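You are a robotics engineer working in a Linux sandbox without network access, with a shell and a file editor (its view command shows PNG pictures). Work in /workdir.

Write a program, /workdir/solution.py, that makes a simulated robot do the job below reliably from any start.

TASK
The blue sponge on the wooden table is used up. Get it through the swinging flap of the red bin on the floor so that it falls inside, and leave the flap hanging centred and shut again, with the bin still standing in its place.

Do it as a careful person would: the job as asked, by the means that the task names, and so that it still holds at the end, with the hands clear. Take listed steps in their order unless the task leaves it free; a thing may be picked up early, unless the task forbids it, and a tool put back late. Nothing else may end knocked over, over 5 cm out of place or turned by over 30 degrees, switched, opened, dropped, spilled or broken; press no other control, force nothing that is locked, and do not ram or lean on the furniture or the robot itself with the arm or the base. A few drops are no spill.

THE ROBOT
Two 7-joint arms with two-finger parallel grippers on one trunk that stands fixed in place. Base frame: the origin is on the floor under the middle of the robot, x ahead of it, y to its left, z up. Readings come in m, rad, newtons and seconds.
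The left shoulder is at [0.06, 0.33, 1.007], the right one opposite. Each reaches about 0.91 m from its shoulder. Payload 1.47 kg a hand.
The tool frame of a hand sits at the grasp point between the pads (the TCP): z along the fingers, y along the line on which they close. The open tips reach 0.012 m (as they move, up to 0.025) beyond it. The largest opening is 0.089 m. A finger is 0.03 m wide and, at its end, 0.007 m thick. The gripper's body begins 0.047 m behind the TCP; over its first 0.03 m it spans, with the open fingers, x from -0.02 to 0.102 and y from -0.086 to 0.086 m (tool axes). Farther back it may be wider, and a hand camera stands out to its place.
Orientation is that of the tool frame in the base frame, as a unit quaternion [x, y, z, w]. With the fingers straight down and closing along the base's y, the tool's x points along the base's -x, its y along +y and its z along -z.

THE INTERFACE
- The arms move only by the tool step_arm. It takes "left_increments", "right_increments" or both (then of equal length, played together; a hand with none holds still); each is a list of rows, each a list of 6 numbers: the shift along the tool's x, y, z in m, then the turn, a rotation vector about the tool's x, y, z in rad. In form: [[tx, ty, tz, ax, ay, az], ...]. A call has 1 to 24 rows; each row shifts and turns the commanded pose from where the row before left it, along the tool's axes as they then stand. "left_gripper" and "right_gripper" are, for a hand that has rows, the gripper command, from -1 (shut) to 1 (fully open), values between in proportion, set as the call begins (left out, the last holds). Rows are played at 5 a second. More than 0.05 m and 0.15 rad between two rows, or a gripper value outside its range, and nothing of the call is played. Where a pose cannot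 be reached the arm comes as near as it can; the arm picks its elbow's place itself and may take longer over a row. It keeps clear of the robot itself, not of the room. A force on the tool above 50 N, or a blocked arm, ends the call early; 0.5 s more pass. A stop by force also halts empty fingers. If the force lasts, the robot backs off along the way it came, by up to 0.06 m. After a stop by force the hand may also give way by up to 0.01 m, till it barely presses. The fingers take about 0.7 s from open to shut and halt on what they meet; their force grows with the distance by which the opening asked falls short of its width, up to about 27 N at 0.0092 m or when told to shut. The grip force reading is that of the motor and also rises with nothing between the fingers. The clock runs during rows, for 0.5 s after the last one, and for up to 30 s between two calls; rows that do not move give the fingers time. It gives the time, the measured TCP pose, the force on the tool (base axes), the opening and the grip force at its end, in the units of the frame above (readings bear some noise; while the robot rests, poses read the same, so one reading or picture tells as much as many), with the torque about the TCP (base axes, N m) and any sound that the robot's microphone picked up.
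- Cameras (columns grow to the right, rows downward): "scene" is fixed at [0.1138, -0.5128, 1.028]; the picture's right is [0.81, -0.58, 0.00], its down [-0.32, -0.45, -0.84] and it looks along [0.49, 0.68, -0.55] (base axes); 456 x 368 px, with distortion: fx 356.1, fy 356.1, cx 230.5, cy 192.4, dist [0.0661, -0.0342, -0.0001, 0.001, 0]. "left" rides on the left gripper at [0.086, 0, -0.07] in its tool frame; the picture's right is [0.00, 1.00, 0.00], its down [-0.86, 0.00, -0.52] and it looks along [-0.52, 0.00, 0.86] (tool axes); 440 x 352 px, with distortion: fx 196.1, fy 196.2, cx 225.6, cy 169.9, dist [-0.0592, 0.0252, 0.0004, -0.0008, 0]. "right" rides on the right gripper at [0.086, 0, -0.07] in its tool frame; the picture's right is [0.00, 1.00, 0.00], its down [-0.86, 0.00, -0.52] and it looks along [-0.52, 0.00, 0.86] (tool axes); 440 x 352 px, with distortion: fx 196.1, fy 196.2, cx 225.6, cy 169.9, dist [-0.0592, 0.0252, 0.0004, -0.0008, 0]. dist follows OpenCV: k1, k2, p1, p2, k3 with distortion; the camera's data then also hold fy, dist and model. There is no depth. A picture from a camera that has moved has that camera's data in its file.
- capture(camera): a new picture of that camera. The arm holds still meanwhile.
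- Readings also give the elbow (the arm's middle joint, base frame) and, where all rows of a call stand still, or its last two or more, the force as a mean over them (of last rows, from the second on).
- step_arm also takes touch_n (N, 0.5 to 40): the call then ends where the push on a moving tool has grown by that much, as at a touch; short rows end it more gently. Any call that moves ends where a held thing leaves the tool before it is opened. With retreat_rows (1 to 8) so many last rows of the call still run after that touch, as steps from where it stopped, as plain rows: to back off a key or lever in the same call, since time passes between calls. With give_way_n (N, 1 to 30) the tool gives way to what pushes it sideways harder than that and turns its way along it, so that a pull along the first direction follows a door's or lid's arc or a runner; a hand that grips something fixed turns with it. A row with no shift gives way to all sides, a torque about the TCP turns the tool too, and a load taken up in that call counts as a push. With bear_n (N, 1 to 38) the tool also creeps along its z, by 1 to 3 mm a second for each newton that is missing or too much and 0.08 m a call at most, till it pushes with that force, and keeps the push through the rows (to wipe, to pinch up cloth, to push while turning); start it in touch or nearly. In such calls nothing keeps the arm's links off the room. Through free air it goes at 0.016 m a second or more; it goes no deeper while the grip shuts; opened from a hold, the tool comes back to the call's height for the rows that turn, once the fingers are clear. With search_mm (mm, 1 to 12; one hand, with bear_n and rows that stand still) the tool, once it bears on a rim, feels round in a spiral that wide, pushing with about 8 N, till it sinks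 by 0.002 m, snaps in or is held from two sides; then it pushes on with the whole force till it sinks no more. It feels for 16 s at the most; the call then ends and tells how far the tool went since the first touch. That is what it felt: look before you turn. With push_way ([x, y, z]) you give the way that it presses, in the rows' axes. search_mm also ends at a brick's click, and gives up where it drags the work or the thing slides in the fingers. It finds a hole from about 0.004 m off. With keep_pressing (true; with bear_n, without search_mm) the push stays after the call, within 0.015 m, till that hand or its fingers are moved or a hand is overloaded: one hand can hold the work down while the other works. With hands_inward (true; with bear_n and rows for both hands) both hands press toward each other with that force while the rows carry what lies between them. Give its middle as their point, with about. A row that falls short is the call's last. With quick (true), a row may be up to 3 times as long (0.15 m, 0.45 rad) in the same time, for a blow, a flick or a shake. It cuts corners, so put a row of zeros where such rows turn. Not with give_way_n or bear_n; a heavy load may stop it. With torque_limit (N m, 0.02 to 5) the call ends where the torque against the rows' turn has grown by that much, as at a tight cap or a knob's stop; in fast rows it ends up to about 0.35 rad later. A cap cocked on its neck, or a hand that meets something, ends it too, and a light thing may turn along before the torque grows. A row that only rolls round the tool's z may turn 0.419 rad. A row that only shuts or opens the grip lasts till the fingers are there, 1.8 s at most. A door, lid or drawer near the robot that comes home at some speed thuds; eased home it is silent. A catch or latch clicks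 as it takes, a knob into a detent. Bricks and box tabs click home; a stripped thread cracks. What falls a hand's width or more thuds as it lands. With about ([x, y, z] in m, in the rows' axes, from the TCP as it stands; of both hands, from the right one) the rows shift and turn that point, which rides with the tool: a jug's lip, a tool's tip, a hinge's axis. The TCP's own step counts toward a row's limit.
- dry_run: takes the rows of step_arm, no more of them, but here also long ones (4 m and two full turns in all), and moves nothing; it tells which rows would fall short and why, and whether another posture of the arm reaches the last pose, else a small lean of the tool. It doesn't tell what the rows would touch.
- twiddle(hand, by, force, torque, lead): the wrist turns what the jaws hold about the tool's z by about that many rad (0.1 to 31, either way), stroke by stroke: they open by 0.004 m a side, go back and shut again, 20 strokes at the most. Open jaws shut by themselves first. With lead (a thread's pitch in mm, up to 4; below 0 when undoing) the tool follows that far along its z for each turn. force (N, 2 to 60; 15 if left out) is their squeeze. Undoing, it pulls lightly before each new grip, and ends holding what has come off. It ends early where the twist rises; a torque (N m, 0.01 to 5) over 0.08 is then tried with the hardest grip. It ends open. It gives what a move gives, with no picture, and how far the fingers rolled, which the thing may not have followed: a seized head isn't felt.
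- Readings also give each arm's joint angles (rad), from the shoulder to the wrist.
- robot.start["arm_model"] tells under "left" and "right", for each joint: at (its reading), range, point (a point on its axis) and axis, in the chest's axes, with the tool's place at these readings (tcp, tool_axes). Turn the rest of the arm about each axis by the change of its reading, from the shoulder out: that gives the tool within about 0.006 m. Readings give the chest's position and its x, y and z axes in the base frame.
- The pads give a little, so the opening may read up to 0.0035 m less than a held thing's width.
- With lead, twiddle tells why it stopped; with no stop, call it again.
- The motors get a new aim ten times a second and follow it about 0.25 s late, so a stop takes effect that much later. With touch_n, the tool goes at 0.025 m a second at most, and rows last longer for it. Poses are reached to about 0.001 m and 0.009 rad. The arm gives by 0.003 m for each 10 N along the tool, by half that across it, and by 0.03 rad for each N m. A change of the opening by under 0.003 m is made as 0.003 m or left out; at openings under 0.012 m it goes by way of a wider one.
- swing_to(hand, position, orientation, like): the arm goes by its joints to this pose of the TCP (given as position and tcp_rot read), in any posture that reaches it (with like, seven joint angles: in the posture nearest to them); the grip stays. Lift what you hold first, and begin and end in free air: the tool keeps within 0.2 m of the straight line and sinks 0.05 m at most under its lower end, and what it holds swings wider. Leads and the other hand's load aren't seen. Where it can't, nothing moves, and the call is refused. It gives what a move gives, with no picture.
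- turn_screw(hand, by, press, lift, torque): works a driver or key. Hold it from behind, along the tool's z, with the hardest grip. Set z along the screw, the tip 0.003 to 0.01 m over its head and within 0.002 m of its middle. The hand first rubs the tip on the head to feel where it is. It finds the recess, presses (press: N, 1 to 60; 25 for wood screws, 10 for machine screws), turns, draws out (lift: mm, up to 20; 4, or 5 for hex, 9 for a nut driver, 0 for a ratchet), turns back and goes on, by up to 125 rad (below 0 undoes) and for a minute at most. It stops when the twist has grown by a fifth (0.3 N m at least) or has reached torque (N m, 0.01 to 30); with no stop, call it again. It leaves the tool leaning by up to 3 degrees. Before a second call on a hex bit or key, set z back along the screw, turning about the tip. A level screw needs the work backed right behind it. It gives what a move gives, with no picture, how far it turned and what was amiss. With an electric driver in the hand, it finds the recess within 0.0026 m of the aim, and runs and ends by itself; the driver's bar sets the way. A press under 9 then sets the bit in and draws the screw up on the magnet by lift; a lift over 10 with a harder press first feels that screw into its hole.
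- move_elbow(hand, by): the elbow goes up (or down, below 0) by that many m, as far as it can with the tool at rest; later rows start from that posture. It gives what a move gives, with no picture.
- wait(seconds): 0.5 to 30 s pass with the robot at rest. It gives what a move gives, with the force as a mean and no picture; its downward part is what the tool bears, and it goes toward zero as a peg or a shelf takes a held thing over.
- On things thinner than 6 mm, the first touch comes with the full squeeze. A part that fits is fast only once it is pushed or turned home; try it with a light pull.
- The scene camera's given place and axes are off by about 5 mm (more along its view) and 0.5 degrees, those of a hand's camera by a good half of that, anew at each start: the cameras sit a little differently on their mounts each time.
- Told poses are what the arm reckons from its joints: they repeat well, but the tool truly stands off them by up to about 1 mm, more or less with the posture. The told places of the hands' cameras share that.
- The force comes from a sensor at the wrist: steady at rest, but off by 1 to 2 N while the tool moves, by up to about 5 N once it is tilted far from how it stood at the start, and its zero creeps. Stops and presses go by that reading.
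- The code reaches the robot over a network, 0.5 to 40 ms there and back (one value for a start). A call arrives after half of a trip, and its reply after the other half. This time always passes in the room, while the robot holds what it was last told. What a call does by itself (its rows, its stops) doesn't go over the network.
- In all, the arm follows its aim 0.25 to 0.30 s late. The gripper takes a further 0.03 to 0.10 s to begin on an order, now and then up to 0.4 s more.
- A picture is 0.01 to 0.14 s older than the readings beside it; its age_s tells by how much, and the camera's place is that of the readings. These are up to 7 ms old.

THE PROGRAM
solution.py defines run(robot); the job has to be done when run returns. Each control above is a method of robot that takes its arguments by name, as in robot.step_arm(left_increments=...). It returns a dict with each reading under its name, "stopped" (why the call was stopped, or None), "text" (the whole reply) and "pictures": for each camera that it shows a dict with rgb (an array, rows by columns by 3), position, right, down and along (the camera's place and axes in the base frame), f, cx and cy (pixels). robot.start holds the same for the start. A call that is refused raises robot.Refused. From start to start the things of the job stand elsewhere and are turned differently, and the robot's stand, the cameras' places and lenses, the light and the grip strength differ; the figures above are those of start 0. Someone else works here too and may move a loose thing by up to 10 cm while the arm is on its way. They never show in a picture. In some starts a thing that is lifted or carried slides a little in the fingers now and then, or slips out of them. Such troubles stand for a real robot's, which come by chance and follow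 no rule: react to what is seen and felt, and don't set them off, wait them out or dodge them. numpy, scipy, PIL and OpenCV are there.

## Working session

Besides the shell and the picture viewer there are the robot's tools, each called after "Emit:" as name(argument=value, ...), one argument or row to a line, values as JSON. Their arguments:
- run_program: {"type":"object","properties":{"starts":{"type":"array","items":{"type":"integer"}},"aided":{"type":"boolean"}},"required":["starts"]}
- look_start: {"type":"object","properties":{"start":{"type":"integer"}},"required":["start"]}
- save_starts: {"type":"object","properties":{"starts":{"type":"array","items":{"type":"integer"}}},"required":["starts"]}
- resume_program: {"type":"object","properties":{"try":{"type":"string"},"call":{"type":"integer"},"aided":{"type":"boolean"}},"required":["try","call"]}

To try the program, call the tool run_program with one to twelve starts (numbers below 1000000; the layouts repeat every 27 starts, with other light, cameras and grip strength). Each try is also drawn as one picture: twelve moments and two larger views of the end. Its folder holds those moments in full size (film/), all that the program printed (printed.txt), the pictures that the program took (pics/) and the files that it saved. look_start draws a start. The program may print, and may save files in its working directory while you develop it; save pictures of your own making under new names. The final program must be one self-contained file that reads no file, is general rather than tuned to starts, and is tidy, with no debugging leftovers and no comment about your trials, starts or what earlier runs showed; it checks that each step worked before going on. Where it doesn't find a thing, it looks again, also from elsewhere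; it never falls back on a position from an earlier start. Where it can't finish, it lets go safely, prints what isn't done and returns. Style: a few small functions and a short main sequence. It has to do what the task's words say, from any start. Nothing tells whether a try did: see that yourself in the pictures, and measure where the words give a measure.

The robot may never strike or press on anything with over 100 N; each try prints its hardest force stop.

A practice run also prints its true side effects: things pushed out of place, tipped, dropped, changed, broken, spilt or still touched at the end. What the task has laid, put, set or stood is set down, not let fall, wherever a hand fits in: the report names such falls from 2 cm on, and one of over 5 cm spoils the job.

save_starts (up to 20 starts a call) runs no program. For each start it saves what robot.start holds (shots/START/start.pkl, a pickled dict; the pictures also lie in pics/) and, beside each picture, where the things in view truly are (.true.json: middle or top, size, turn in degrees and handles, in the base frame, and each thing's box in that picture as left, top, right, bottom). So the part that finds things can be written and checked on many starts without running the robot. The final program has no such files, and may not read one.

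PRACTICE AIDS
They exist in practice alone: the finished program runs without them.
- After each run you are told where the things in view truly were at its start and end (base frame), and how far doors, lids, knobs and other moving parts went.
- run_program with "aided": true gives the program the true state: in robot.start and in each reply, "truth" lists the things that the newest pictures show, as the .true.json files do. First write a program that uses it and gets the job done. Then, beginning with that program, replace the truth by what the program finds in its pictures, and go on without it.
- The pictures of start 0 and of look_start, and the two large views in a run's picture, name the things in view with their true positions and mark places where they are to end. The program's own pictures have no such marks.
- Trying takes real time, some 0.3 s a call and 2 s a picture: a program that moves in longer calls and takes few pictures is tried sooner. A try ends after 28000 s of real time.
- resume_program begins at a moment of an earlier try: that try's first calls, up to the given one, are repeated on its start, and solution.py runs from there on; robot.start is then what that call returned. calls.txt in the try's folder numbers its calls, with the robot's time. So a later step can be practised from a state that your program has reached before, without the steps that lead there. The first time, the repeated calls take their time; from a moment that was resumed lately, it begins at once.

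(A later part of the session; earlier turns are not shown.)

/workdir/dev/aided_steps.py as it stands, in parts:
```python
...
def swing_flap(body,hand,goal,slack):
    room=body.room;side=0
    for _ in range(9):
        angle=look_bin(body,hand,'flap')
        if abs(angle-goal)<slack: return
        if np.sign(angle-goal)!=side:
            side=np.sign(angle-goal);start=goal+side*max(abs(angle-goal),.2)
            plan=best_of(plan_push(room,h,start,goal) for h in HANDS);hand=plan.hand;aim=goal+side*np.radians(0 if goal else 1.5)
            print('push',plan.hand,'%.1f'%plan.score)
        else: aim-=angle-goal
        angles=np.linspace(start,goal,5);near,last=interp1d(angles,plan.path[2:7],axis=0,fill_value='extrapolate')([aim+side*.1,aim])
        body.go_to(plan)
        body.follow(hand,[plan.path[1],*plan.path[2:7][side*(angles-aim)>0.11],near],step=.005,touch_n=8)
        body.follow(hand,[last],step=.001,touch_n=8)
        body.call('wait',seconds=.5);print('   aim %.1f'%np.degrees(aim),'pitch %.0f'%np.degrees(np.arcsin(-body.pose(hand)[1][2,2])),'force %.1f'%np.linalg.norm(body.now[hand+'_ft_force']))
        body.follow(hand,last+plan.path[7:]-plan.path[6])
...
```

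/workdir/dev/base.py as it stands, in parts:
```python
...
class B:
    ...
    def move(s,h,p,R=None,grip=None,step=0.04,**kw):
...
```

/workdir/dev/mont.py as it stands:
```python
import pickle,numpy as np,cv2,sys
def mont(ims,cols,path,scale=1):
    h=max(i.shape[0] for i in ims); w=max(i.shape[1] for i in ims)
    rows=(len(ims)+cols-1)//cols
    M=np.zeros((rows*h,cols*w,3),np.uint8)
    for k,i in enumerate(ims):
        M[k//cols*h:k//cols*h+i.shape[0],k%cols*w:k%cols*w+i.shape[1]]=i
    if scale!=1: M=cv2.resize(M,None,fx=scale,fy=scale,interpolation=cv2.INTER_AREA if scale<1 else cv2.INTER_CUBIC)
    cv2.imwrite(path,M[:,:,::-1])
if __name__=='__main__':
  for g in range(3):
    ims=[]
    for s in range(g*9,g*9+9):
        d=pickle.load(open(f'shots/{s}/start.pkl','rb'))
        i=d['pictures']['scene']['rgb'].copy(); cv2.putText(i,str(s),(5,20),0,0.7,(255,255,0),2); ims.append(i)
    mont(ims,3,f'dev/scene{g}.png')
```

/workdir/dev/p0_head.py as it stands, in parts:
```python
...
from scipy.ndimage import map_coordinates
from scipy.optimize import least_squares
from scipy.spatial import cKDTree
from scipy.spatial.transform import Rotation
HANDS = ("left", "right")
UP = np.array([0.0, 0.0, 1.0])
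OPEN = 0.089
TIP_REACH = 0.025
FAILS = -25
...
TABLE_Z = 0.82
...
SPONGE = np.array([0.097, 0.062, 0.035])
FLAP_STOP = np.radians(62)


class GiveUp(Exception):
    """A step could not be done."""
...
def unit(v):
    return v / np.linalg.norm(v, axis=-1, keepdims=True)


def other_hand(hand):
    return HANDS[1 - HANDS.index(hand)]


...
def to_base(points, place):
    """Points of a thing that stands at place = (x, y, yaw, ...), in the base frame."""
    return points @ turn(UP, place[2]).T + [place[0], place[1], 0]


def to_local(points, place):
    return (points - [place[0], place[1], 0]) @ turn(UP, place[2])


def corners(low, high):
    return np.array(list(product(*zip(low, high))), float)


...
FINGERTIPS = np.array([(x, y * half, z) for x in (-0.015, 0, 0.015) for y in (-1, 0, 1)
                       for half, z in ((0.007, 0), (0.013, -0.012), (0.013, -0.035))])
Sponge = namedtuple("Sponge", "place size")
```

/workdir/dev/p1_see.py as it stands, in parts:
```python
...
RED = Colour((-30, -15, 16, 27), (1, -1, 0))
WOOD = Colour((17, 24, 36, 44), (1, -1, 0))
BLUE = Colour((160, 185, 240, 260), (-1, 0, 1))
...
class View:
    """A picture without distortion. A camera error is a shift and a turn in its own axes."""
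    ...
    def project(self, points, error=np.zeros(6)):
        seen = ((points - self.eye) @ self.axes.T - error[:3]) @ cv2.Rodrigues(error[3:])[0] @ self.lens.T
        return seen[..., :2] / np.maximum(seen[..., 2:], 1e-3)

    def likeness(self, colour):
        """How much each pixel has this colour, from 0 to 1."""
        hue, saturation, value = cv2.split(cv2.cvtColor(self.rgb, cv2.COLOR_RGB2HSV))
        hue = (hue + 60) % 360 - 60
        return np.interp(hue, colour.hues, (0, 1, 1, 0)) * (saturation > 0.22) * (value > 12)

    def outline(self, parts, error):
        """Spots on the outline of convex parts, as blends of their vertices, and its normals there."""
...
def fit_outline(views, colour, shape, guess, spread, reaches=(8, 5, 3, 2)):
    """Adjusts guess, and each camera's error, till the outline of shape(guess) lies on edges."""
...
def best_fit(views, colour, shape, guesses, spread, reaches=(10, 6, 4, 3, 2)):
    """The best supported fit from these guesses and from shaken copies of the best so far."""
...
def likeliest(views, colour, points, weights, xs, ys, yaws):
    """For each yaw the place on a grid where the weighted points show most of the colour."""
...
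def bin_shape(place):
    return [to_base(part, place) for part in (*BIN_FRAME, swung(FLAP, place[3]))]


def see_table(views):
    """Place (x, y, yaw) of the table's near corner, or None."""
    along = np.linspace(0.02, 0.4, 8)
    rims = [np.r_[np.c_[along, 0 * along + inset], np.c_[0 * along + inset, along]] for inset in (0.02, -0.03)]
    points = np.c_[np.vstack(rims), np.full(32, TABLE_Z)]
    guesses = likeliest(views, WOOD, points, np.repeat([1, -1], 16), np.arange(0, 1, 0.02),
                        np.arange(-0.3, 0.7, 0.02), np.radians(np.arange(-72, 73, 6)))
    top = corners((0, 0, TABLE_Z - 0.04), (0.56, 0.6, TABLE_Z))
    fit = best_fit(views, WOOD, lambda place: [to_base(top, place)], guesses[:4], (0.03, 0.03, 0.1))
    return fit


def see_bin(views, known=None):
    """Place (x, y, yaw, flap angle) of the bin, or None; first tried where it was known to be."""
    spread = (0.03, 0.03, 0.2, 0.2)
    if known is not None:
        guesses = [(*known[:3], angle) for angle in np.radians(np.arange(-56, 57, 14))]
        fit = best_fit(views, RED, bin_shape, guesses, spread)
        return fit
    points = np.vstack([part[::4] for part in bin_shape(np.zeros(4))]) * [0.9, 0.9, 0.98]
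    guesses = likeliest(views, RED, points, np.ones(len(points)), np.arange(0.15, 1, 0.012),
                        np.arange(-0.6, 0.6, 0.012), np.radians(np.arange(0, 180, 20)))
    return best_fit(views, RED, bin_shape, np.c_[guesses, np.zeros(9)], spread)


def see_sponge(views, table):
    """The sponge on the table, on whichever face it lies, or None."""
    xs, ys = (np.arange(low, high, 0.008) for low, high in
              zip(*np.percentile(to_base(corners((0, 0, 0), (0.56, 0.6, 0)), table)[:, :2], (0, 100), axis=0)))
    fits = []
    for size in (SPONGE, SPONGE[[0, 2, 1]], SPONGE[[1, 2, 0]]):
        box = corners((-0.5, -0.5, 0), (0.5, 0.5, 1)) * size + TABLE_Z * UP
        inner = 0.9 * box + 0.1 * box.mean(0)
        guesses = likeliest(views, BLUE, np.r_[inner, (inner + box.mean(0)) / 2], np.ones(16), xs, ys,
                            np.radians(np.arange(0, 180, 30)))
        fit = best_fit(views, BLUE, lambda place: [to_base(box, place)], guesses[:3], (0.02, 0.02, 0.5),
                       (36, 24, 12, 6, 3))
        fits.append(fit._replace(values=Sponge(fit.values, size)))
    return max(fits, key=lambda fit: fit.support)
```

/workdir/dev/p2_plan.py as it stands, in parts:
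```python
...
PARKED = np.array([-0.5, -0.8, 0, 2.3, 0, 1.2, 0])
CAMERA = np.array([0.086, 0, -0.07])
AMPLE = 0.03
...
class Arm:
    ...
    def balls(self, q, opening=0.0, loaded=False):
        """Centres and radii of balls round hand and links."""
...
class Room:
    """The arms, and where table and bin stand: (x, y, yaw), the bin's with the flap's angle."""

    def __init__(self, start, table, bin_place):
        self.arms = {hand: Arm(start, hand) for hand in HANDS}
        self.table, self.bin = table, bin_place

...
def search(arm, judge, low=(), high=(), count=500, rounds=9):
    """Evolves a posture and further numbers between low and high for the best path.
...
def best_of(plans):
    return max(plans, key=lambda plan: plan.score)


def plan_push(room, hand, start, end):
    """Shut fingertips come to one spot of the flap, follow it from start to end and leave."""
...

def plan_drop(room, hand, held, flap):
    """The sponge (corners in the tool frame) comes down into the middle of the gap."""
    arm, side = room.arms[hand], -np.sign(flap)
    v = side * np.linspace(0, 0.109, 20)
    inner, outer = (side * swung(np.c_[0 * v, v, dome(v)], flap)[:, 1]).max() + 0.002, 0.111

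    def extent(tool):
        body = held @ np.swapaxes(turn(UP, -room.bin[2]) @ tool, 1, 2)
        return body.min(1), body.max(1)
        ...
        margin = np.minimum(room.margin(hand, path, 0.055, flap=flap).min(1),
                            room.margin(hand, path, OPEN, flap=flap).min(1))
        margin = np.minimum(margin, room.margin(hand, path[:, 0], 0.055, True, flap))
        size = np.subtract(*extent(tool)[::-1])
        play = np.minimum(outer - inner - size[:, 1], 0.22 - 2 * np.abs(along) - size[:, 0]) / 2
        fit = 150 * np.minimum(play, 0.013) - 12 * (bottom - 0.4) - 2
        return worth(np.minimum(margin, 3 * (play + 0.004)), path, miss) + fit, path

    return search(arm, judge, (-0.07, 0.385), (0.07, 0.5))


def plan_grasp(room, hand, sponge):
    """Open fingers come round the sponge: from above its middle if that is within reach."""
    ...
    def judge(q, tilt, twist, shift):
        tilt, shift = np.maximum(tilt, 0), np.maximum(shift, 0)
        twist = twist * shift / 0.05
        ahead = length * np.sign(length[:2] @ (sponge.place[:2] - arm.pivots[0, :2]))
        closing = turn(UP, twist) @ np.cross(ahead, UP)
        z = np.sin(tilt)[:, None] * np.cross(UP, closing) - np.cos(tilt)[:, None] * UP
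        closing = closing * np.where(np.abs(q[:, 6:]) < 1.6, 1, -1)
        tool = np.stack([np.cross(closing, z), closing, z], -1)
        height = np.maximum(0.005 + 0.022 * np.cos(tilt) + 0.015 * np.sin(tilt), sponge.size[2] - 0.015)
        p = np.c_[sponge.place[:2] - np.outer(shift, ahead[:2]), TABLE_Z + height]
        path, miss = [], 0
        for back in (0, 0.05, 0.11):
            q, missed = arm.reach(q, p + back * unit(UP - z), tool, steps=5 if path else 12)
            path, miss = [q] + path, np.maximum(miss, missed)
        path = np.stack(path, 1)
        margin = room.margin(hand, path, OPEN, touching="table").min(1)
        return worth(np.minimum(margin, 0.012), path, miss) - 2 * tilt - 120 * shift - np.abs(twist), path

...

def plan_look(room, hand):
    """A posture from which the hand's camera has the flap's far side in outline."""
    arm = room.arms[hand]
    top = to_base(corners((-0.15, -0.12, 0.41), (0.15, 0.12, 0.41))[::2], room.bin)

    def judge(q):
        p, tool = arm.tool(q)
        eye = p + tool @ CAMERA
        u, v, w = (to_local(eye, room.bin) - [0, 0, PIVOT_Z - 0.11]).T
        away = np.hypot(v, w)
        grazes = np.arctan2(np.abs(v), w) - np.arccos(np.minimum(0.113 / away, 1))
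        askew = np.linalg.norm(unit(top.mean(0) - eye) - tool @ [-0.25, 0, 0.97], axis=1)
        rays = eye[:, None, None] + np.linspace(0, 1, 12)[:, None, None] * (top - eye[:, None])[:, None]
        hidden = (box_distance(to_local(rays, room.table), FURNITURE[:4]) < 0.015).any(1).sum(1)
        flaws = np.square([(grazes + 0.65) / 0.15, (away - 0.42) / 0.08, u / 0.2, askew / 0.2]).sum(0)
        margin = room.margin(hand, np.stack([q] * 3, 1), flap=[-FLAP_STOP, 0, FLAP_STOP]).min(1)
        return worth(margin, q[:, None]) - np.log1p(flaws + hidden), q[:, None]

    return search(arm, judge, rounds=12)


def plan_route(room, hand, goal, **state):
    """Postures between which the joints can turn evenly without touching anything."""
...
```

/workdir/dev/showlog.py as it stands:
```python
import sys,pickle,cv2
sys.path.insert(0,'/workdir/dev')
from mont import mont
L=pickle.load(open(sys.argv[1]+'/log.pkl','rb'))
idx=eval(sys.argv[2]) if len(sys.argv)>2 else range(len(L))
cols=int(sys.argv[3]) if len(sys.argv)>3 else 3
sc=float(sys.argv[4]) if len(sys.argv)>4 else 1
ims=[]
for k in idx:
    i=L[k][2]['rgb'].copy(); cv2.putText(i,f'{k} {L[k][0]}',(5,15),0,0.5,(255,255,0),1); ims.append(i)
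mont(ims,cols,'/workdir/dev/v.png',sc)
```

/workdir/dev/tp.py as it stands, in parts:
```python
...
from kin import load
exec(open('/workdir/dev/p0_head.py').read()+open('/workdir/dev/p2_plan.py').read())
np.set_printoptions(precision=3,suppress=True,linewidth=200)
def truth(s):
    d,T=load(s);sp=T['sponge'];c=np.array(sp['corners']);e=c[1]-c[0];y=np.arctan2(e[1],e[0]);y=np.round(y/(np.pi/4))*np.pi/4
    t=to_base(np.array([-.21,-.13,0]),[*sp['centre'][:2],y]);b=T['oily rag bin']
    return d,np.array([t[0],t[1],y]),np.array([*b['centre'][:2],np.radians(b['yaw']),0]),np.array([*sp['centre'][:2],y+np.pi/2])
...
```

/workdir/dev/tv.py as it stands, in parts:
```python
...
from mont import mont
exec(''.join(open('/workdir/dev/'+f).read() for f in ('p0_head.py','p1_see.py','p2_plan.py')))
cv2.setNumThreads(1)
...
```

```bash
cd /workdir/dev; python - <<'E'
import re
def sub(f,a,b):
    s=open(f).read();assert s.count(a)==1,(f,a,s.count(a));open(f,'w').write(s.replace(a,b))
sub('p0_head.py','from scipy.optimize import least_squares\n','')
sub('p0_head.py','''def corners(low, high):''','''def same_place(a, b, slack):
    """Whether two places agree within slack (m); half a turn makes no difference."""
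    return np.linalg.norm(a[:2] - b[:2]) < slack and abs(np.sin(a[2] - b[2])) < 0.09


def corners(low, high):''')
sub('p0_head.py','''Sponge = namedtuple("Sponge", "place size")
''','''Sponge = namedtuple("Sponge", "place size")


def sponge_shape(place, size):
    return to_base(corners((-0.5, -0.5, 0), (0.5, 0.5, 1)) * size + TABLE_Z * UP, place)
''')
s=open('p1_see.py').read()
i=s.index('def see_table')
s=s[:i]+'''def see_table(views):
    """Place (x, y, yaw) of the table's near corner, or None."""
    along = np.linspace(0.02, 0.4, 8)
    rims = [np.r_[np.c_[along, 0 * along + inset], np.c_[0 * along + inset, along]] for inset in (0.02, -0.03)]
    points = np.c_[np.vstack(rims), np.full(32, TABLE_Z)]
    guesses = likeliest(views, WOOD, points, np.repeat([1, -1], 16), np.arange(0, 1, 0.02),
                        np.arange(-0.3, 0.7, 0.02), np.radians(np.arange(-72, 73, 6)))
    top = corners((0, 0, TABLE_Z - 0.04), (0.56, 0.6, TABLE_Z))
    fit = best_fit(views, WOOD, lambda place: [to_base(top, place)], guesses[:4], (0.03, 0.03, 0.1))
    return fit.values if fit.share > 0.25 else None


def see_bin(views, known=None):
    """Place (x, y, yaw, flap angle) of the bin, or None. The flap shows only from close by."""
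    points = np.vstack([part[::4] for part in bin_shape(np.zeros(4))]) * [0.9, 0.9, 0.98]
    yaws = np.radians(np.arange(0, 180, 20)) if known is None else known[2] + np.array([-0.3, 0, 0.3])
    places = likeliest(views, RED, points, np.ones(len(points)), np.arange(0.15, 1, 0.012),
                       np.arange(-0.6, 0.6, 0.012), yaws)
    if known is None:
        guesses = np.c_[places, 0 * yaws]
    else:
        angles = np.radians(np.arange(-56, 57, 14))
        guesses = [known, (*places[0], known[3]), *((*known[:3], angle) for angle in angles)]
    fit = best_fit(views, RED, bin_shape, guesses, (0.03, 0.03, 0.2, 0.2))
    return fit.values if fit.share > 0.33 else None


def see_sponge(views, table):
    """The sponge on the table, on whichever face it lies, or None."""
    top = to_base(corners((0, 0, 0), (0.56, 0.6, 0)), table)
    xs, ys = (np.arange(c.min(), c.max(), 0.008) for c in top.T[:2])
    fits = []
    for size in (SPONGE, SPONGE[[0, 2, 1]], SPONGE[[1, 2, 0]]):
        box = sponge_shape(np.zeros(3), size)
        points = np.vstack([box.mean(0) + share * (box - box.mean(0)) for share in (0.45, 0.9)])
        guesses = likeliest(views, BLUE, points, np.ones(16), xs, ys, np.radians(np.arange(0, 180, 30)))
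        fits.append((best_fit(views, BLUE, lambda place: [sponge_shape(place, size)], guesses[:3],
                              (0.02, 0.02, 0.5), (36, 24, 12, 6, 3)), size))
    fit, size = max(fits, key=lambda pair: pair[0].support)
    return Sponge(fit.values, size) if fit.share > 0.4 else None


def sponge_in_place(view, sponge):
    fit = fit_outline([view], BLUE, lambda place: [sponge_shape(place, sponge.size)], sponge.place,
                      (0.005, 0.005, 0.05), (24, 12, 6, 3))
    return fit.share > 0.5 and same_place(fit.values, sponge.place, 0.008)


def bin_in_place(view, place):
    fit = fit_outline([view], RED, bin_shape, place, (0.005, 0.005, 0.02, 0.03), (10, 6, 4, 3))
    return fit.share > 0.3 and same_place(fit.values, place, 0.008)


def see_lodged(view, place):
    """Where along the bin's top the sponge lies on it, or None if it doesn't."""
    grid = np.array(list(product(np.arange(-0.15, 0.15, 0.005), np.arange(-0.13, 0.13, 0.005), [0.43])))
    x, y = view.project(to_base(grid, place)).T
    blue = map_coordinates(view.likeness(BLUE), [y, x], order=0) > 0.5
    return grid[blue, 0].mean() if blue.sum() * 0.005 ** 2 > SPONGE[1] * SPONGE[2] else None
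'''
open('p1_see.py','w').write(s)
sub('p2_plan.py','0.015 * np.sin(tilt), sponge.size[2]','0.012 * np.sin(tilt), sponge.size[2]')
sub('p2_plan.py','''def plan_look(room, hand):
    """A posture from which the hand's camera has the flap's far side in outline."""
    arm = room.arms[hand]
''','''def plan_look(room, hand, flap, **state):
    """A posture from which the hand's camera has the flap in outline: an open one, across the gap."""
    arm = room.arms[hand]
''')
sub('p2_plan.py','''        away = np.hypot(v, w)
        grazes = np.arctan2(np.abs(v), w) -''','''        v, away = -np.sign(flap) * v if abs(flap) > 0.2 else np.abs(v), np.hypot(v, w)
        grazes = np.arctan2(v, w) -''')
sub('p2_plan.py','flap=[-FLAP_STOP, 0, FLAP_STOP]).min(1)','flap=[-FLAP_STOP, 0, FLAP_STOP], **state).min(1)')
sub('p2_plan.py','def plan_drop(room, hand, held, flap):','def plan_drop(room, hand, held, flap, along=(-0.07, 0.07)):')
sub('p2_plan.py','return search(arm, judge, (-0.07, 0.385), (0.07, 0.5))','return search(arm, judge, (along[0], 0.385), (along[1], 0.5))')
E
cat > p3_move.py <<'E'


# ---------------------------------------------------------------- moving

class Body:
    """The robot's controls, its newest readings and what is known of the room."""

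    def __init__(self, robot):
        self.robot, self.now = robot, robot.start
        self.room = Room(robot.start)
        self.asked = dict.fromkeys(HANDS, OPEN)

    def call(self, control, **arguments):
        """Runs a control; false if it was stopped."""
        self.now = getattr(self.robot, control)(**arguments)
        for hand, arm in self.room.arms.items():
            arm.posture = np.array(self.now[f"{hand}_joint angles"])
        return not self.now["stopped"]

    def view(self, camera):
        self.call("wait", seconds=0.5)
        return View(self.robot.capture(camera=camera)["pictures"][camera])

    def pose(self, hand):
        tool = Rotation.from_quat(self.now[f"{hand}_tcp_rot"]).as_matrix()
        return np.array(self.now[f"{hand}_position"]), tool

    def holds(self, hand):
        return self.now[f"{hand}_grip_width"] > self.asked[hand] + 0.0015

    def state(self, hand):
        return {"opening": self.now[f"{hand}_grip_width"], "loaded": self.holds(hand)}

    def grip(self, hand, opening):
        self.asked[hand] = opening
        rows = {f"{hand}_increments": [[0.0] * 6] * 5, f"{hand}_gripper": 2 * opening / OPEN - 1}
        self.call("step_arm", **rows)

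    def glide(self, hand, poses, step=0.03, **options):
        """Straight moves through poses, step m to the row; false if stopped on the way."""
        rows, (p, tool) = [], self.pose(hand)
        for next_p, next_tool in poses:
            twist = Rotation.from_matrix(tool.T @ next_tool).as_rotvec()
            n = int(max(np.linalg.norm(next_p - p), np.linalg.norm(twist) / 4) / step) + 1
            for k in range(n):
                axes = tool @ Rotation.from_rotvec(twist * k / n).as_matrix()
                rows.append((np.r_[(next_p - p) @ axes, twist] / n).tolist())
            p, tool = next_p, next_tool
        return all(self.call("step_arm", **{f"{hand}_increments": rows[i:i + 24]}, **options)
                   for i in range(0, len(rows), 24))

    def shift(self, hand, by, **options):
        p, tool = self.pose(hand)
        return self.glide(hand, [(p + by, tool)], **options)

    def follow(self, hand, postures, **options):
        return self.glide(hand, map(self.room.arms[hand].tool, postures), **options)

    def turn_joints(self, hand, goal):
        """Turns the joints evenly to a posture; false if stopped."""
        arm = self.room.arms[hand]
        for q in np.linspace(arm.posture, goal, int(np.abs(goal - arm.posture).max() / 0.7) + 2)[1:]:
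            p, tool = arm.tool(q)
            try:
                arrived = self.call("swing_to", hand=hand, position=p.tolist(), like=q.tolist(),
                                    orientation=Rotation.from_matrix(tool).as_quat().tolist())
            except self.robot.Refused:
                arrived = self.follow(hand, np.linspace(arm.posture, q, 5)[1:])
            if not arrived:
                return False
        return True

    def swing(self, hand, goal):
        """Brings an arm to a posture, round what is in the way."""
        for _ in range(3):
            if np.abs(self.room.arms[hand].posture - goal).max() < 0.02:
                return
            route = plan_route(self.room, hand, goal, **self.state(hand))
            if route.score > FAILS and all(self.turn_joints(hand, q) for q in route.path[1:]):
                return
        raise GiveUp(f"the {hand} arm finds no free way")

    def go_to(self, plan):
        """Brings the arm to the beginning of a plan, with the other arm out of the way."""
        if plan.score < FAILS:
            raise GiveUp("neither arm can work there")
        other = other_hand(plan.hand)
        if np.abs(self.room.arms[other].posture - PARKED).max() > 0.2:
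            self.swing(other, PARKED)
        self.swing(plan.hand, plan.path[0])
E
cat > p4_job.py <<'E'


# ---------------------------------------------------------------- the job

def views_from(body, lookout, move):
    for hand in HANDS:
        move(hand, lookout)
    return [body.view(camera) for camera in (*HANDS, "scene")]


def survey(body):
    """Raises the hands clear of all furniture and finds table and bin; gives the views."""
    for hand in HANDS:
        body.grip(hand, 0)
        if not body.shift(hand, (1.08 - body.pose(hand)[0][2]) * UP):
            raise GiveUp(f"the {hand} hand can't be raised")
    views = [body.view(hand) for hand in HANDS]
    for lookout in LOOKOUTS:
        views += views_from(body, lookout, body.turn_joints)
        table, bin_place = see_table(views), see_bin(views)
        if table is not None and bin_place is not None:
            body.room.table, body.room.bin = table, np.r_[bin_place[:3], 0]
            return views
    raise GiveUp("the table or the bin is not to be seen")


def find_sponge(body):
    for lookout in LOOKOUTS:
        sponge = see_sponge(views_from(body, lookout, body.swing), body.room.table)
        if sponge:
            return sponge
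    raise GiveUp("the sponge is not to be seen on the table")


def look_at_bin(body, hand):
    """Measures the bin's place and the flap's angle from close by; gives the view."""
    room = body.room
    for hand in (hand, other_hand(hand), hand):
        body.go_to(plan_look(room, hand, room.bin[3], **body.state(hand)))
        view = body.view(hand)
        place = see_bin([view], room.bin)
        if place is not None:
            room.bin = place
            return view
    raise GiveUp("the bin is not to be seen")


def choose_side(room, sponge):
    """The open angle that suits pushing, dropping and shutting best, and the hand to open with."""
    carrier = best_of(plan_grasp(room, hand, sponge) for hand in HANDS).hand
    held, choices = corners(-SPONGE / 2, SPONGE / 2) + [0, 0, 0.01], []
    for angle in (FLAP_WIDE, -FLAP_WIDE):
        opening = best_of(plan_push(room, hand, 0, angle) for hand in HANDS)
        shutting = best_of(plan_push(room, hand, angle, 0) for hand in HANDS)
        plans = opening, shutting, plan_drop(room, carrier, held, angle), plan_look(room, opening.hand, angle)
        choices.append((sum(plan.score for plan in plans), angle, opening.hand))
    return max(choices)[1:]


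def stroke(body, plan, start, end, aim):
    """Does a push that was planned from start to end as far as aim, the last bit slowly."""
    angles, side, touching = np.linspace(start, end, 5), np.sign(start - end), plan.path[2:7]
    near, last = interp1d(angles, touching, axis=0, fill_value="extrapolate")([aim + 0.1 * side, aim])
    body.go_to(plan)
    if body.follow(plan.hand, [plan.path[1], *touching[side * (angles - aim) > 0.11], near],
                   step=0.005, touch_n=8):
        body.follow(plan.hand, [last], step=0.001, touch_n=8)
    body.call("wait", seconds=0.5)
    body.follow(plan.hand, body.room.arms[plan.hand].posture + plan.path[7:] - plan.path[6])
    body.room.bin = np.r_[body.room.bin[:3], aim]


def swing_flap(body, hand, goal, slack, short=0.0):
    """Pushes the flap till it is seen within slack of goal; a first push stops short."""
    room, side, planned_for = body.room, 0, body.room.bin
    for _ in range(10):
        error = room.bin[3] - goal
        if abs(error) < slack:
            return
        if np.sign(error) == side and same_place(room.bin, planned_for, 0.012):
            aim -= error
        else:
            side, planned_for = np.sign(error), room.bin
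            start, aim = goal + side * max(abs(error), 0.2), goal + side * short
            plan = best_of(plan_push(room, hand, start, goal) for hand in HANDS)
        stroke(body, plan, start, goal, aim)
        look_at_bin(body, plan.hand)
    raise GiveUp(f"the flap stays at {abs(np.degrees(room.bin[3])):.0f} degrees")


def reach_for(body, sponge):
    """Brings open fingers round the sponge, looking on the way; gives the plan and the sponge."""
    for _ in range(8):
        plan = best_of(plan_grasp(body.room, hand, sponge) for hand in HANDS)
        body.go_to(plan)
        body.grip(plan.hand, OPEN)
        seen = see_sponge([body.view(plan.hand)], body.room.table)
        if seen and same_place(seen.place, sponge.place, 0.005) and all(seen.size == sponge.size):
            if all(body.follow(plan.hand, [q], touch_n=6) and sponge_in_place(body.view(plan.hand), seen)
                   for q in plan.path[1:]):
                return plan, seen
            body.follow(plan.hand, plan.path[:1])
        sponge = seen or find_sponge(body)
    raise GiveUp("the fingers don't get round the sponge")


def pick_up(body, sponge):
    """Lifts the sponge; gives the plan and its corners in the tool frame.

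    A sponge of which only the near end is within reach is first drawn closer by that end.
    """
    room = body.room
    for _ in range(6):
        plan, sponge = reach_for(body, sponge)
        hand, (p, tool) = plan.hand, body.pose(plan.hand)
        shoulder = to_local(room.arms[hand].pivots[0], room.table)
        way = to_base(np.clip(shoulder, (0.07, 0.07, 0), (0.3, 0.3, 0)), room.table) - [*sponge.place[:2], 0]
        if np.linalg.norm(p[:2] - sponge.place[:2]) > 0.025 and np.linalg.norm(way) > 0.03:
            way *= min(1, 0.12 / np.linalg.norm(way))
            body.grip(hand, 0)
            body.shift(hand, way + 0.003 * UP, step=0.01)
            body.grip(hand, OPEN)
            body.shift(hand, 0.08 * unit(UP - tool[:, 2]))
            sponge = sponge._replace(place=sponge.place + way)
            continue
        body.grip(hand, 0.4 * sponge.size[1])
        body.follow(hand, plan.path[1::-1], step=0.015)
        if body.holds(hand):
            return plan, (sponge_shape(*sponge) - p) @ tool
    raise GiveUp("the sponge can't be lifted")


def let_fall(body, hand, held):
    """Lowers the sponge into the gap and lets go there, unless it has left the hand before."""
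    for _ in range(3):
        plan = plan_drop(body.room, hand, held, body.room.bin[3])
        body.go_to(plan)
        if not body.holds(hand):
            return False
        if bin_in_place(body.view(hand), body.room.bin):
            if body.follow(hand, plan.path[1:], touch_n=6) or not body.holds(hand):
                body.grip(hand, OPEN)
                body.follow(hand, plan.path[1::-1])
                return True
            body.follow(hand, plan.path[:1])
        look_at_bin(body, hand)
    raise GiveUp("the sponge doesn't go into the gap")


def put_back(body, grasp):
    body.go_to(grasp)
    body.follow(grasp.hand, grasp.path[1:], touch_n=4)
    body.grip(grasp.hand, OPEN)
    body.follow(grasp.hand, grasp.path[1::-1])


def clear_top(body, hand):
    """Pokes the sponge through if it is seen lodged in the gap; true if it was."""
    for pokes in range(4):
        along = see_lodged(look_at_bin(body, hand), body.room.bin)
        if along is None:
            return pokes > 0
        along = np.clip(along, -0.07, 0.07) + np.array([-0.01, 0.01])
        plan = plan_drop(body.room, hand, FINGERTIPS + [0, 0, TIP_REACH], body.room.bin[3], along)
        body.go_to(plan)
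        body.follow(hand, plan.path[1:], touch_n=12)
        body.follow(hand, plan.path[:1])
    raise GiveUp("the sponge lies on top of the bin")


def throw_away(body, sponge):
    """Carries the sponge through the open flap; fetches it again if it slips back on the table."""
    for _ in range(4):
        grasp, held = pick_up(body, sponge)
        try:
            delivered = let_fall(body, grasp.hand, held)
        except GiveUp:
            put_back(body, grasp)
            raise
        body.grip(grasp.hand, 0)
        if clear_top(body, grasp.hand) or delivered:
            return
        sponge = find_sponge(body)
    raise GiveUp("the sponge keeps slipping")


def run(robot):
    body = Body(robot)
    try:
        sponge = see_sponge(survey(body), body.room.table) or find_sponge(body)
        wide, hand = choose_side(body.room, sponge)
        look_at_bin(body, hand)
    except GiveUp as why:
        print(f"Nothing is done: {why}.")
        return
    try:
        swing_flap(body, hand, wide, slack=np.radians(6))
        throw_away(body, sponge)
    except GiveUp as why:
        print(f"The sponge is not known to be in the bin: {why}.")
    try:
        for hand in HANDS:
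            body.grip(hand, 0)
        swing_flap(body, hand, 0, slack=np.radians(1.5), short=np.radians(3))
    except GiveUp as why:
        print(f"The flap is not centred: {why}.")
E
python - <<'E'
def sub(f,a,b):
    s=open(f).read();assert s.count(a)==1,(f,a,s.count(a));open(f,'w').write(s.replace(a,b))
sub('p4_job.py','def swing_flap(body, hand, goal,','def swing_flap(body, goal,')
sub('p4_job.py','swing_flap(body, hand, wide,','swing_flap(body, wide,')
sub('p4_job.py','swing_flap(body, hand, 0,','swing_flap(body, 0,')
sub('p2_plan.py','def __init__(self, start, table, bin_place):','def __init__(self, start, table=None, bin_place=None):')
sub('p0_head.py','FLAP_STOP = np.radians(62)\n','FLAP_STOP = np.radians(62)\nFLAP_WIDE = np.radians(58)\n')
E
cd /workdir; cat > /tmp/l.py <<'E'
import sys;sys.path.insert(0,'/workdir/dev')
from tp import *
d,t,b,sp=truth(0);room=Room(d,t,b)
for q in ([-.5,-.8,0,2.3,0,1.2,0],[-0.1,-.4,0,1.8,0,1.3,0],[0.1,-.3,0,1.6,0,1.3,0],[-.3,-.5,0,1.8,0,1.2,0],[-.5,-.8,0,2.3,0,.8,0],[-.5,-.8,0,2.3,0,1.2,1.5],[-.5,-.8,0,2.3,0,1.2,-1.5],[-.2,-.3,0,1.7,0,1.1,0]):
  for h in HANDS:
    p,R=room.arms[h].tool(np.array(q));c,r=room.arms[h].balls(np.array(q));print(q,h,p,'eye',p+R@CAMERA,'look',R@[-.52,0,.86],'low',(c[:,2]-r).min().round(3))
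E
python /tmp/l.py
```

```text
[-0.5, -0.8, 0, 2.3, 0, 1.2, 0] left [0.355 0.491 1.16 ] eye [0.397 0.514 1.26 ] look [-0.09  -0.049 -1.   ] low 1.067
[-0.5, -0.8, 0, 2.3, 0, 1.2, 0] right [ 0.355 -0.491  1.16 ] eye [ 0.397 -0.514  1.26 ] look [-0.09   0.049 -1.   ] low 1.067
[-0.1, -0.4, 0, 1.8, 0, 1.3, 0] left [0.49  0.373 1.241] eye [0.538 0.378 1.341] look [-0.102 -0.01  -1.   ] low 1.103
[-0.1, -0.4, 0, 1.8, 0, 1.3, 0] right [ 0.49  -0.373  1.241] eye [ 0.538 -0.378  1.341] look [-0.102  0.01  -1.   ] low 1.103
[0.1, -0.3, 0, 1.6, 0, 1.3, 0] left [0.523 0.284 1.297] eye [0.56  0.28  1.401] look [-0.002  0.    -1.005] low 1.108
[0.1, -0.3, 0, 1.6, 0, 1.3, 0] right [ 0.523 -0.284  1.297] eye [ 0.56  -0.28   1.401] look [-0.002 -0.    -1.005] low 1.108
[-0.3, -0.5, 0, 1.8, 0, 1.2, 0] left [0.464 0.455 1.304] eye [0.49  0.463 1.411] look [ 0.094  0.029 -1.   ] low 1.096
[-0.3, -0.5, 0, 1.8, 0, 1.2, 0] right [ 0.464 -0.455  1.304] eye [ 0.49  -0.463  1.411] look [ 0.094 -0.029 -1.   ] low 1.096
[-0.5, -0.8, 0, 2.3, 0, 0.8, 0] left [0.408 0.521 1.243] eye [0.413 0.523 1.353] look [ 0.259  0.141 -0.961] low 1.067
[-0.5, -0.8, 0, 2.3, 0, 0.8, 0] right [ 0.408 -0.52   1.243] eye [ 0.413 -0.523  1.354] look [ 0.259 -0.141 -0.961] low 1.067
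[-0.5, -0.8, 0, 2.3, 0, 1.2, 1.5] left [0.355 0.491 1.16 ] eye [0.293 0.555 1.226] look [ 0.542 -0.295 -0.793] low 1.067
[-0.5, -0.8, 0, 2.3, 0, 1.2, 1.5] right [ 0.355 -0.491  1.16 ] eye [ 0.293 -0.555  1.226] look [ 0.542  0.295 -0.793] low 1.067
[-0.5, -0.8, 0, 2.3, 0, 1.2, -1.5] left [0.355 0.492 1.16 ] eye [0.375 0.405 1.226] look [ 0.045  0.616 -0.793] low 1.067
[-0.5, -0.8, 0, 2.3, 0, 1.2, -1.5] right [ 0.355 -0.491  1.16 ] eye [ 0.375 -0.404  1.226] look [ 0.045 -0.616 -0.793] low 1.067
[-0.2, -0.3, 0, 1.7, 0, 1.1, 0] left [0.546 0.429 1.285] eye [0.573 0.434 1.392] look [ 0.096  0.02  -1.   ] low 1.108
[-0.2, -0.3, 0, 1.7, 0, 1.1, 0] right [ 0.546 -0.429  1.285] eye [ 0.573 -0.434  1.393] look [ 0.096 -0.02  -1.   ] low 1.108
```

```bash
cd /workdir/dev; python - <<'E'
def sub(f,a,b):
    s=open(f).read();assert s.count(a)==1,(f,a,s.count(a));open(f,'w').write(s.replace(a,b))
sub('p2_plan.py','CAMERA = np','LOOKOUTS = [PARKED, np.array([-0.2, -0.3, 0, 1.7, 0, 1.1, 0]), PARKED + [0, 0, 0, 0, 0, 0, 1.5]]\nCAMERA = np')
sub('p3_move.py','for _ in range(3):','for _ in range(2):')
E
cat > p9_debug.py <<'E'


# DEBUG
import pickle,sys
np.set_printoptions(precision=3,suppress=True,linewidth=200)
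LOG=[];TR={};SH=[0]
def _note(r):
    t=r.get('truth');t=t['things'] if isinstance(t,dict) else t
    for x in t or []: TR[x['name']]=x
_call=Body.call
def _c(self,control,**a):
    try: ok=_call(self,control,**a)
    except self.robot.Refused as e: print('   REFUSED',control,e);raise
    _note(self.now)
    if not ok or (self.now.get('heard') and 'touch_n' not in a): print('    %s %s t=%.0f stopped:'%(sys._getframe(2).f_code.co_name,control,self.now['clock']),self.now['stopped'],'heard:',self.now.get('heard'))
    if control=='swing_to':
        arm=self.room.arms[a['hand']];db=np.linalg.norm(arm.balls(arm.posture)[0]-arm.balls(np.array(a['like']))[0],axis=1).max()
        if db>.02: print('    posture off %.3f'%db,np.array(a['like']),arm.posture-a['like'])
    return ok
Body.call=_c
def _view(self,cam):
    self.call("wait",seconds=0.5);r=self.robot.capture(camera=cam);_note(r)
    LOG.append((sys._getframe(1).f_code.co_name,cam,r['pictures'][cam],list(TR.values()),{k:v for k,v in self.now.items() if k!='pictures'},self.room.table,self.room.bin))
    return View(r['pictures'][cam])
Body.view=_view
_fo=fit_outline;_bf=best_fit
def fit_outline(*a): f=_fo(*a);SH[0]=f.share;return f
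def best_fit(*a): f=_bf(*a);SH.append(f.share);return f
def _fmt(p): return 'None' if p is None else '(%s)'%' '.join(['%.0f'%(1e3*x) for x in p[:2]]+['%.1f'%np.degrees(x) for x in p[2:]])
def _wrap(name,show):
    f=globals()[name]
    def g(*a,**k):
        del SH[1:];r=f(*a,**k);s=show(r,*a)
        if s: print('[%d]'%(len(LOG)-1),s)
        return r
    globals()[name]=g
def _tf():
    f=TR.get('oily rag bin flap');return ' true flap %.1f'%f['now'] if f else ''
_wrap('see_table',lambda r,*a:'table %s %.2f'%(_fmt(r),SH[-1]))
_wrap('see_bin',lambda r,*a:'bin %s %.2f%s'%(_fmt(r),SH[-1],_tf()))
_wrap('see_sponge',lambda r,*a:'sponge %s %s %s'%(_fmt(r and r.place),r and r.size[2],np.round(SH[1:],2)))
_wrap('sponge_in_place',lambda r,*a:(not r or SH[0]<.65) and 'sponge_in_place %s %.2f'%(r,SH[0]))
_wrap('bin_in_place',lambda r,*a:(not r or SH[0]<.45) and 'bin_in_place %s %.2f'%(r,SH[0]))
_wrap('see_lodged',lambda r,*a:r is not None and 'LODGED %s'%r)
_wrap('stroke',lambda r,b,p,s,e,aim:'  push %s %.1f aim %.1f'%(p.hand,p.score,np.degrees(aim)))
_wrap('pick_up',lambda r,b,s:'  picked %s %.1f opening %.4f'%(r[0].hand,r[0].score,b.state(r[0].hand)['opening']))
_wrap('let_fall',lambda r,*a:not r and '  NOT DELIVERED')
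_run=run
def run(robot):
    try: _run(robot)
    finally: pickle.dump(LOG,open('log.pkl','wb'));print('clock',LOG[-1][4]['clock'])
E
cat > build.sh <<'E'
#!/bin/sh
cd /workdir/dev
cat p0_head.py p1_see.py p2_plan.py p3_move.py p4_job.py > final.py
cat final.py $@ > ../solution.py
python -m pyflakes final.py 2>/dev/null || python -m py_compile ../solution.py
E
chmod +x build.sh; ./build.sh p9_debug.py; rm -rf /workdir/__pycache__
```

```text
(no output)
```

Emit:
run_program(
  starts=[54,55],
  aided=true,
)

```text
start 54: the program ran to its end; ended at 206 s after 110 calls; force stops 0; side effects: none; picture: runs/014_start54/film.png
truly, at the start (base frame, m): sponge middle [0.6, 0.32, 0.838]; oily rag bin middle [0.532, 0.026, 0.249], turned 175.0 degrees; drum pump crank middle [0.629, -0.4, 0.789], turned to 0.0 degrees (shut 0.0, open 360.0); oily rag bin flap middle [0.532, 0.028, 0.456], turned to 0.0 degrees (shut 0.0, open -62.0)
truly, at the end (base frame, m): oily rag bin middle [0.532, 0.026, 0.249], turned 175.0 degrees; oily rag bin flap middle [0.532, 0.028, 0.456], turned to 1.0 degrees (shut 0.0, open -62.0); blunt centre punch middle [0.625, 0.55, 0.826], turned -88.0 degrees
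truly, parts that move: drum pump crank turns from 0 (shut) to 360 (open) degrees: 0 at the start, 0 to 0 on the way, 0 at the end; oily rag bin flap turns from 0 (shut) to -62 (open) degrees: 0 at the start, -56.2 to 1 on the way, 1 at the end
[4] table (383 195 -0.2) 0.75
[4] bin (532 26 -4.2 0.6) 0.68 true flap 0.0
[4] sponge (597 322 90.0) 0.035 [0.9  0.24 0.19]
[5] bin (535 25 -4.8 0.2) 0.78 true flap 0.0
[5]   push right -3.5 aim 58.0
[6] bin (534 24 -5.0 56.2) 0.84 true flap -56.2
[7] sponge (601 317 89.9) 0.035 [0.83 0.39 0.62]
[8] sponge (601 317 89.9) 0.035 [0.84 0.43 0.63]
[10]   picked left -4.3 opening 0.0297
[12] bin (533 23 -4.8 56.6) 0.81 true flap -56.2
[12]   push right -3.4 aim 3.0
[13] bin (535 24 -4.8 4.3) 0.79 true flap -4.1
[13]   push right -3.4 aim -1.3
[14] bin (533 25 -5.0 -0.7) 0.79 true flap 1.0
clock 206.3

start 55: the program ran to its end; ended at 246 s after 131 calls; force stops 0; side effects: none; picture: runs/014_start55/film.png
truly, at the start (base frame, m): sponge middle [0.65, 0.32, 0.838]; oily rag bin middle [0.743, 0.068, 0.249], turned -93.0 degrees; drum pump crank middle [0.679, -0.4, 0.789], turned to 0.0 degrees (shut 0.0, open 360.0); oily rag bin flap middle [0.741, 0.068, 0.456], turned to 0.0 degrees (shut 0.0, open -62.0)
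truly, at the end (base frame, m): oily rag bin middle [0.743, 0.068, 0.249], turned -93.0 degrees; oily rag bin flap middle [0.741, 0.068, 0.456], turned to 1.1 degrees (shut 0.0, open -62.0); polishing compound middle [0.835, 0.32, 0.834], turned -90.0 degrees; abrasive pad middle [0.52, 0.7, 0.831]; polishing compound middle [0.895, 0.32, 0.834], turned -90.0 degrees
truly, parts that move: drum pump crank turns from 0 (shut) to 360 (open) degrees: 0 at the start, 0 to 0 on the way, 0 at the end; oily rag bin flap turns from 0 (shut) to -62 (open) degrees: 0 at the start, 0 to 56.9 on the way, 1.1 at the end
[4] table (442 200 -0.4) 0.69
[4] bin (740 66 86.8 7.7) 0.66 true flap 0.0
[4] sponge (650 321 89.2) 0.035 [0.93 0.34 0.29]
[5] bin (739 68 87.1 0.4) 0.87 true flap 0.0
[5]   push right -5.1 aim -58.0
[6] bin (738 68 87.1 -48.1) 0.87 true flap 48.5
[6]   push right -5.1 aim -67.9
[7] bin (738 69 87.0 -56.7) 0.88 true flap 56.9
[8] sponge (651 315 89.5) 0.035 [0.79 0.42 0.63]
[9] sponge (651 315 89.5) 0.035 [0.79 0.43 0.63]
[11]   picked left -4.3 opening 0.0304
[13] bin (740 63 86.7 -56.4) 0.83 true flap 56.9
[13]   push right -6.0 aim -3.0
[14] bin (738 68 86.9 -3.0) 0.86 true flap 3.8
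[14]   push right -6.0 aim -0.0
[15] bin (738 67 86.9 -2.8) 0.85 true flap 3.1
[15]   push right -6.0 aim 2.8
[16] bin (739 67 86.8 -0.5) 0.85 true flap 1.1
clock 245.5
```

View /workdir/runs/014_start55/film.png

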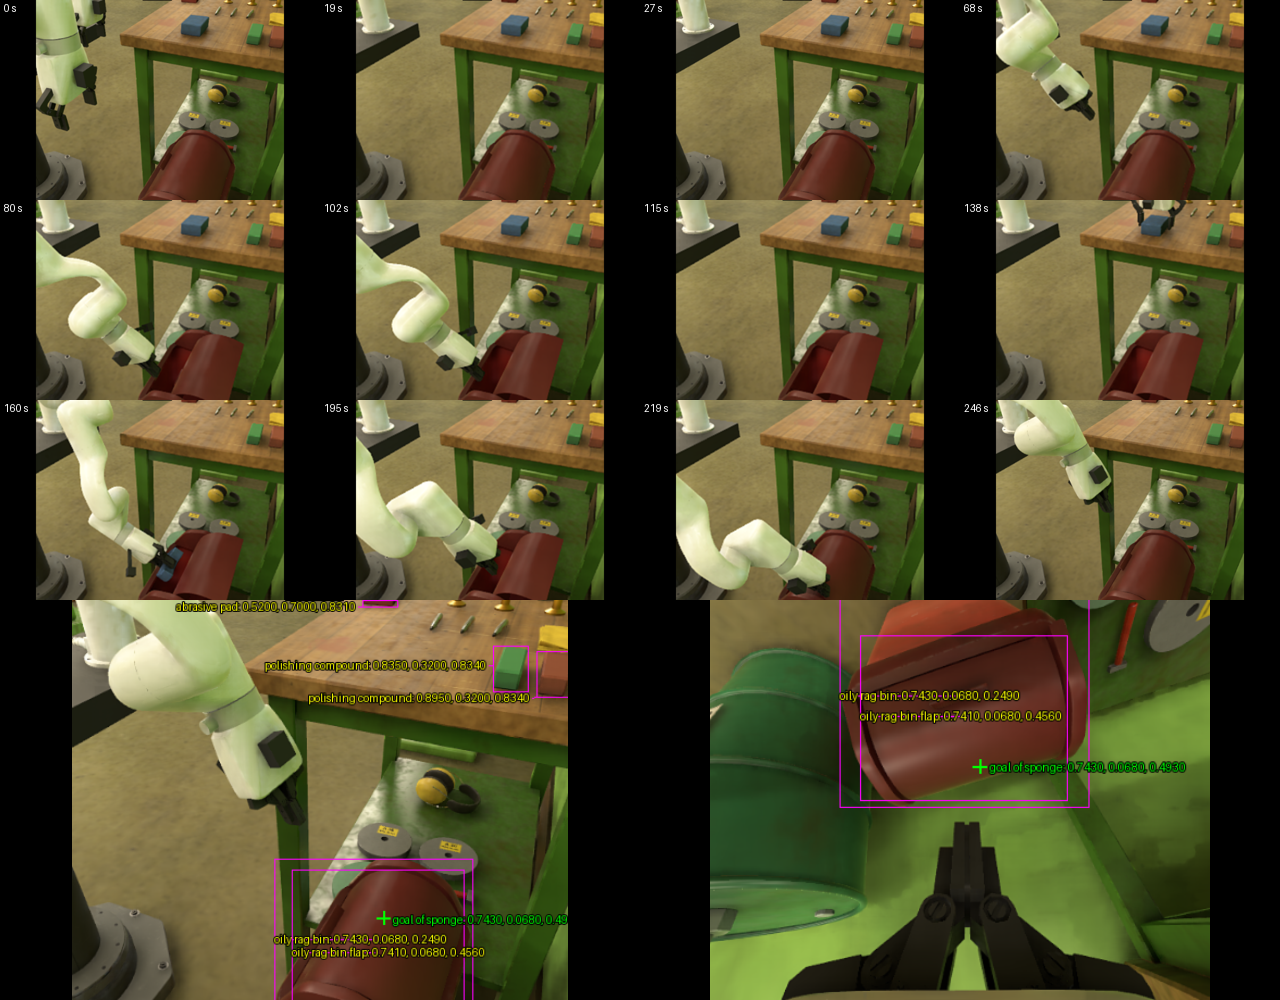

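```bash
cd /workdir; python dev/showlog.py runs/014_start55 "range(16)" 4 0.9
```

```text
(no output)
```

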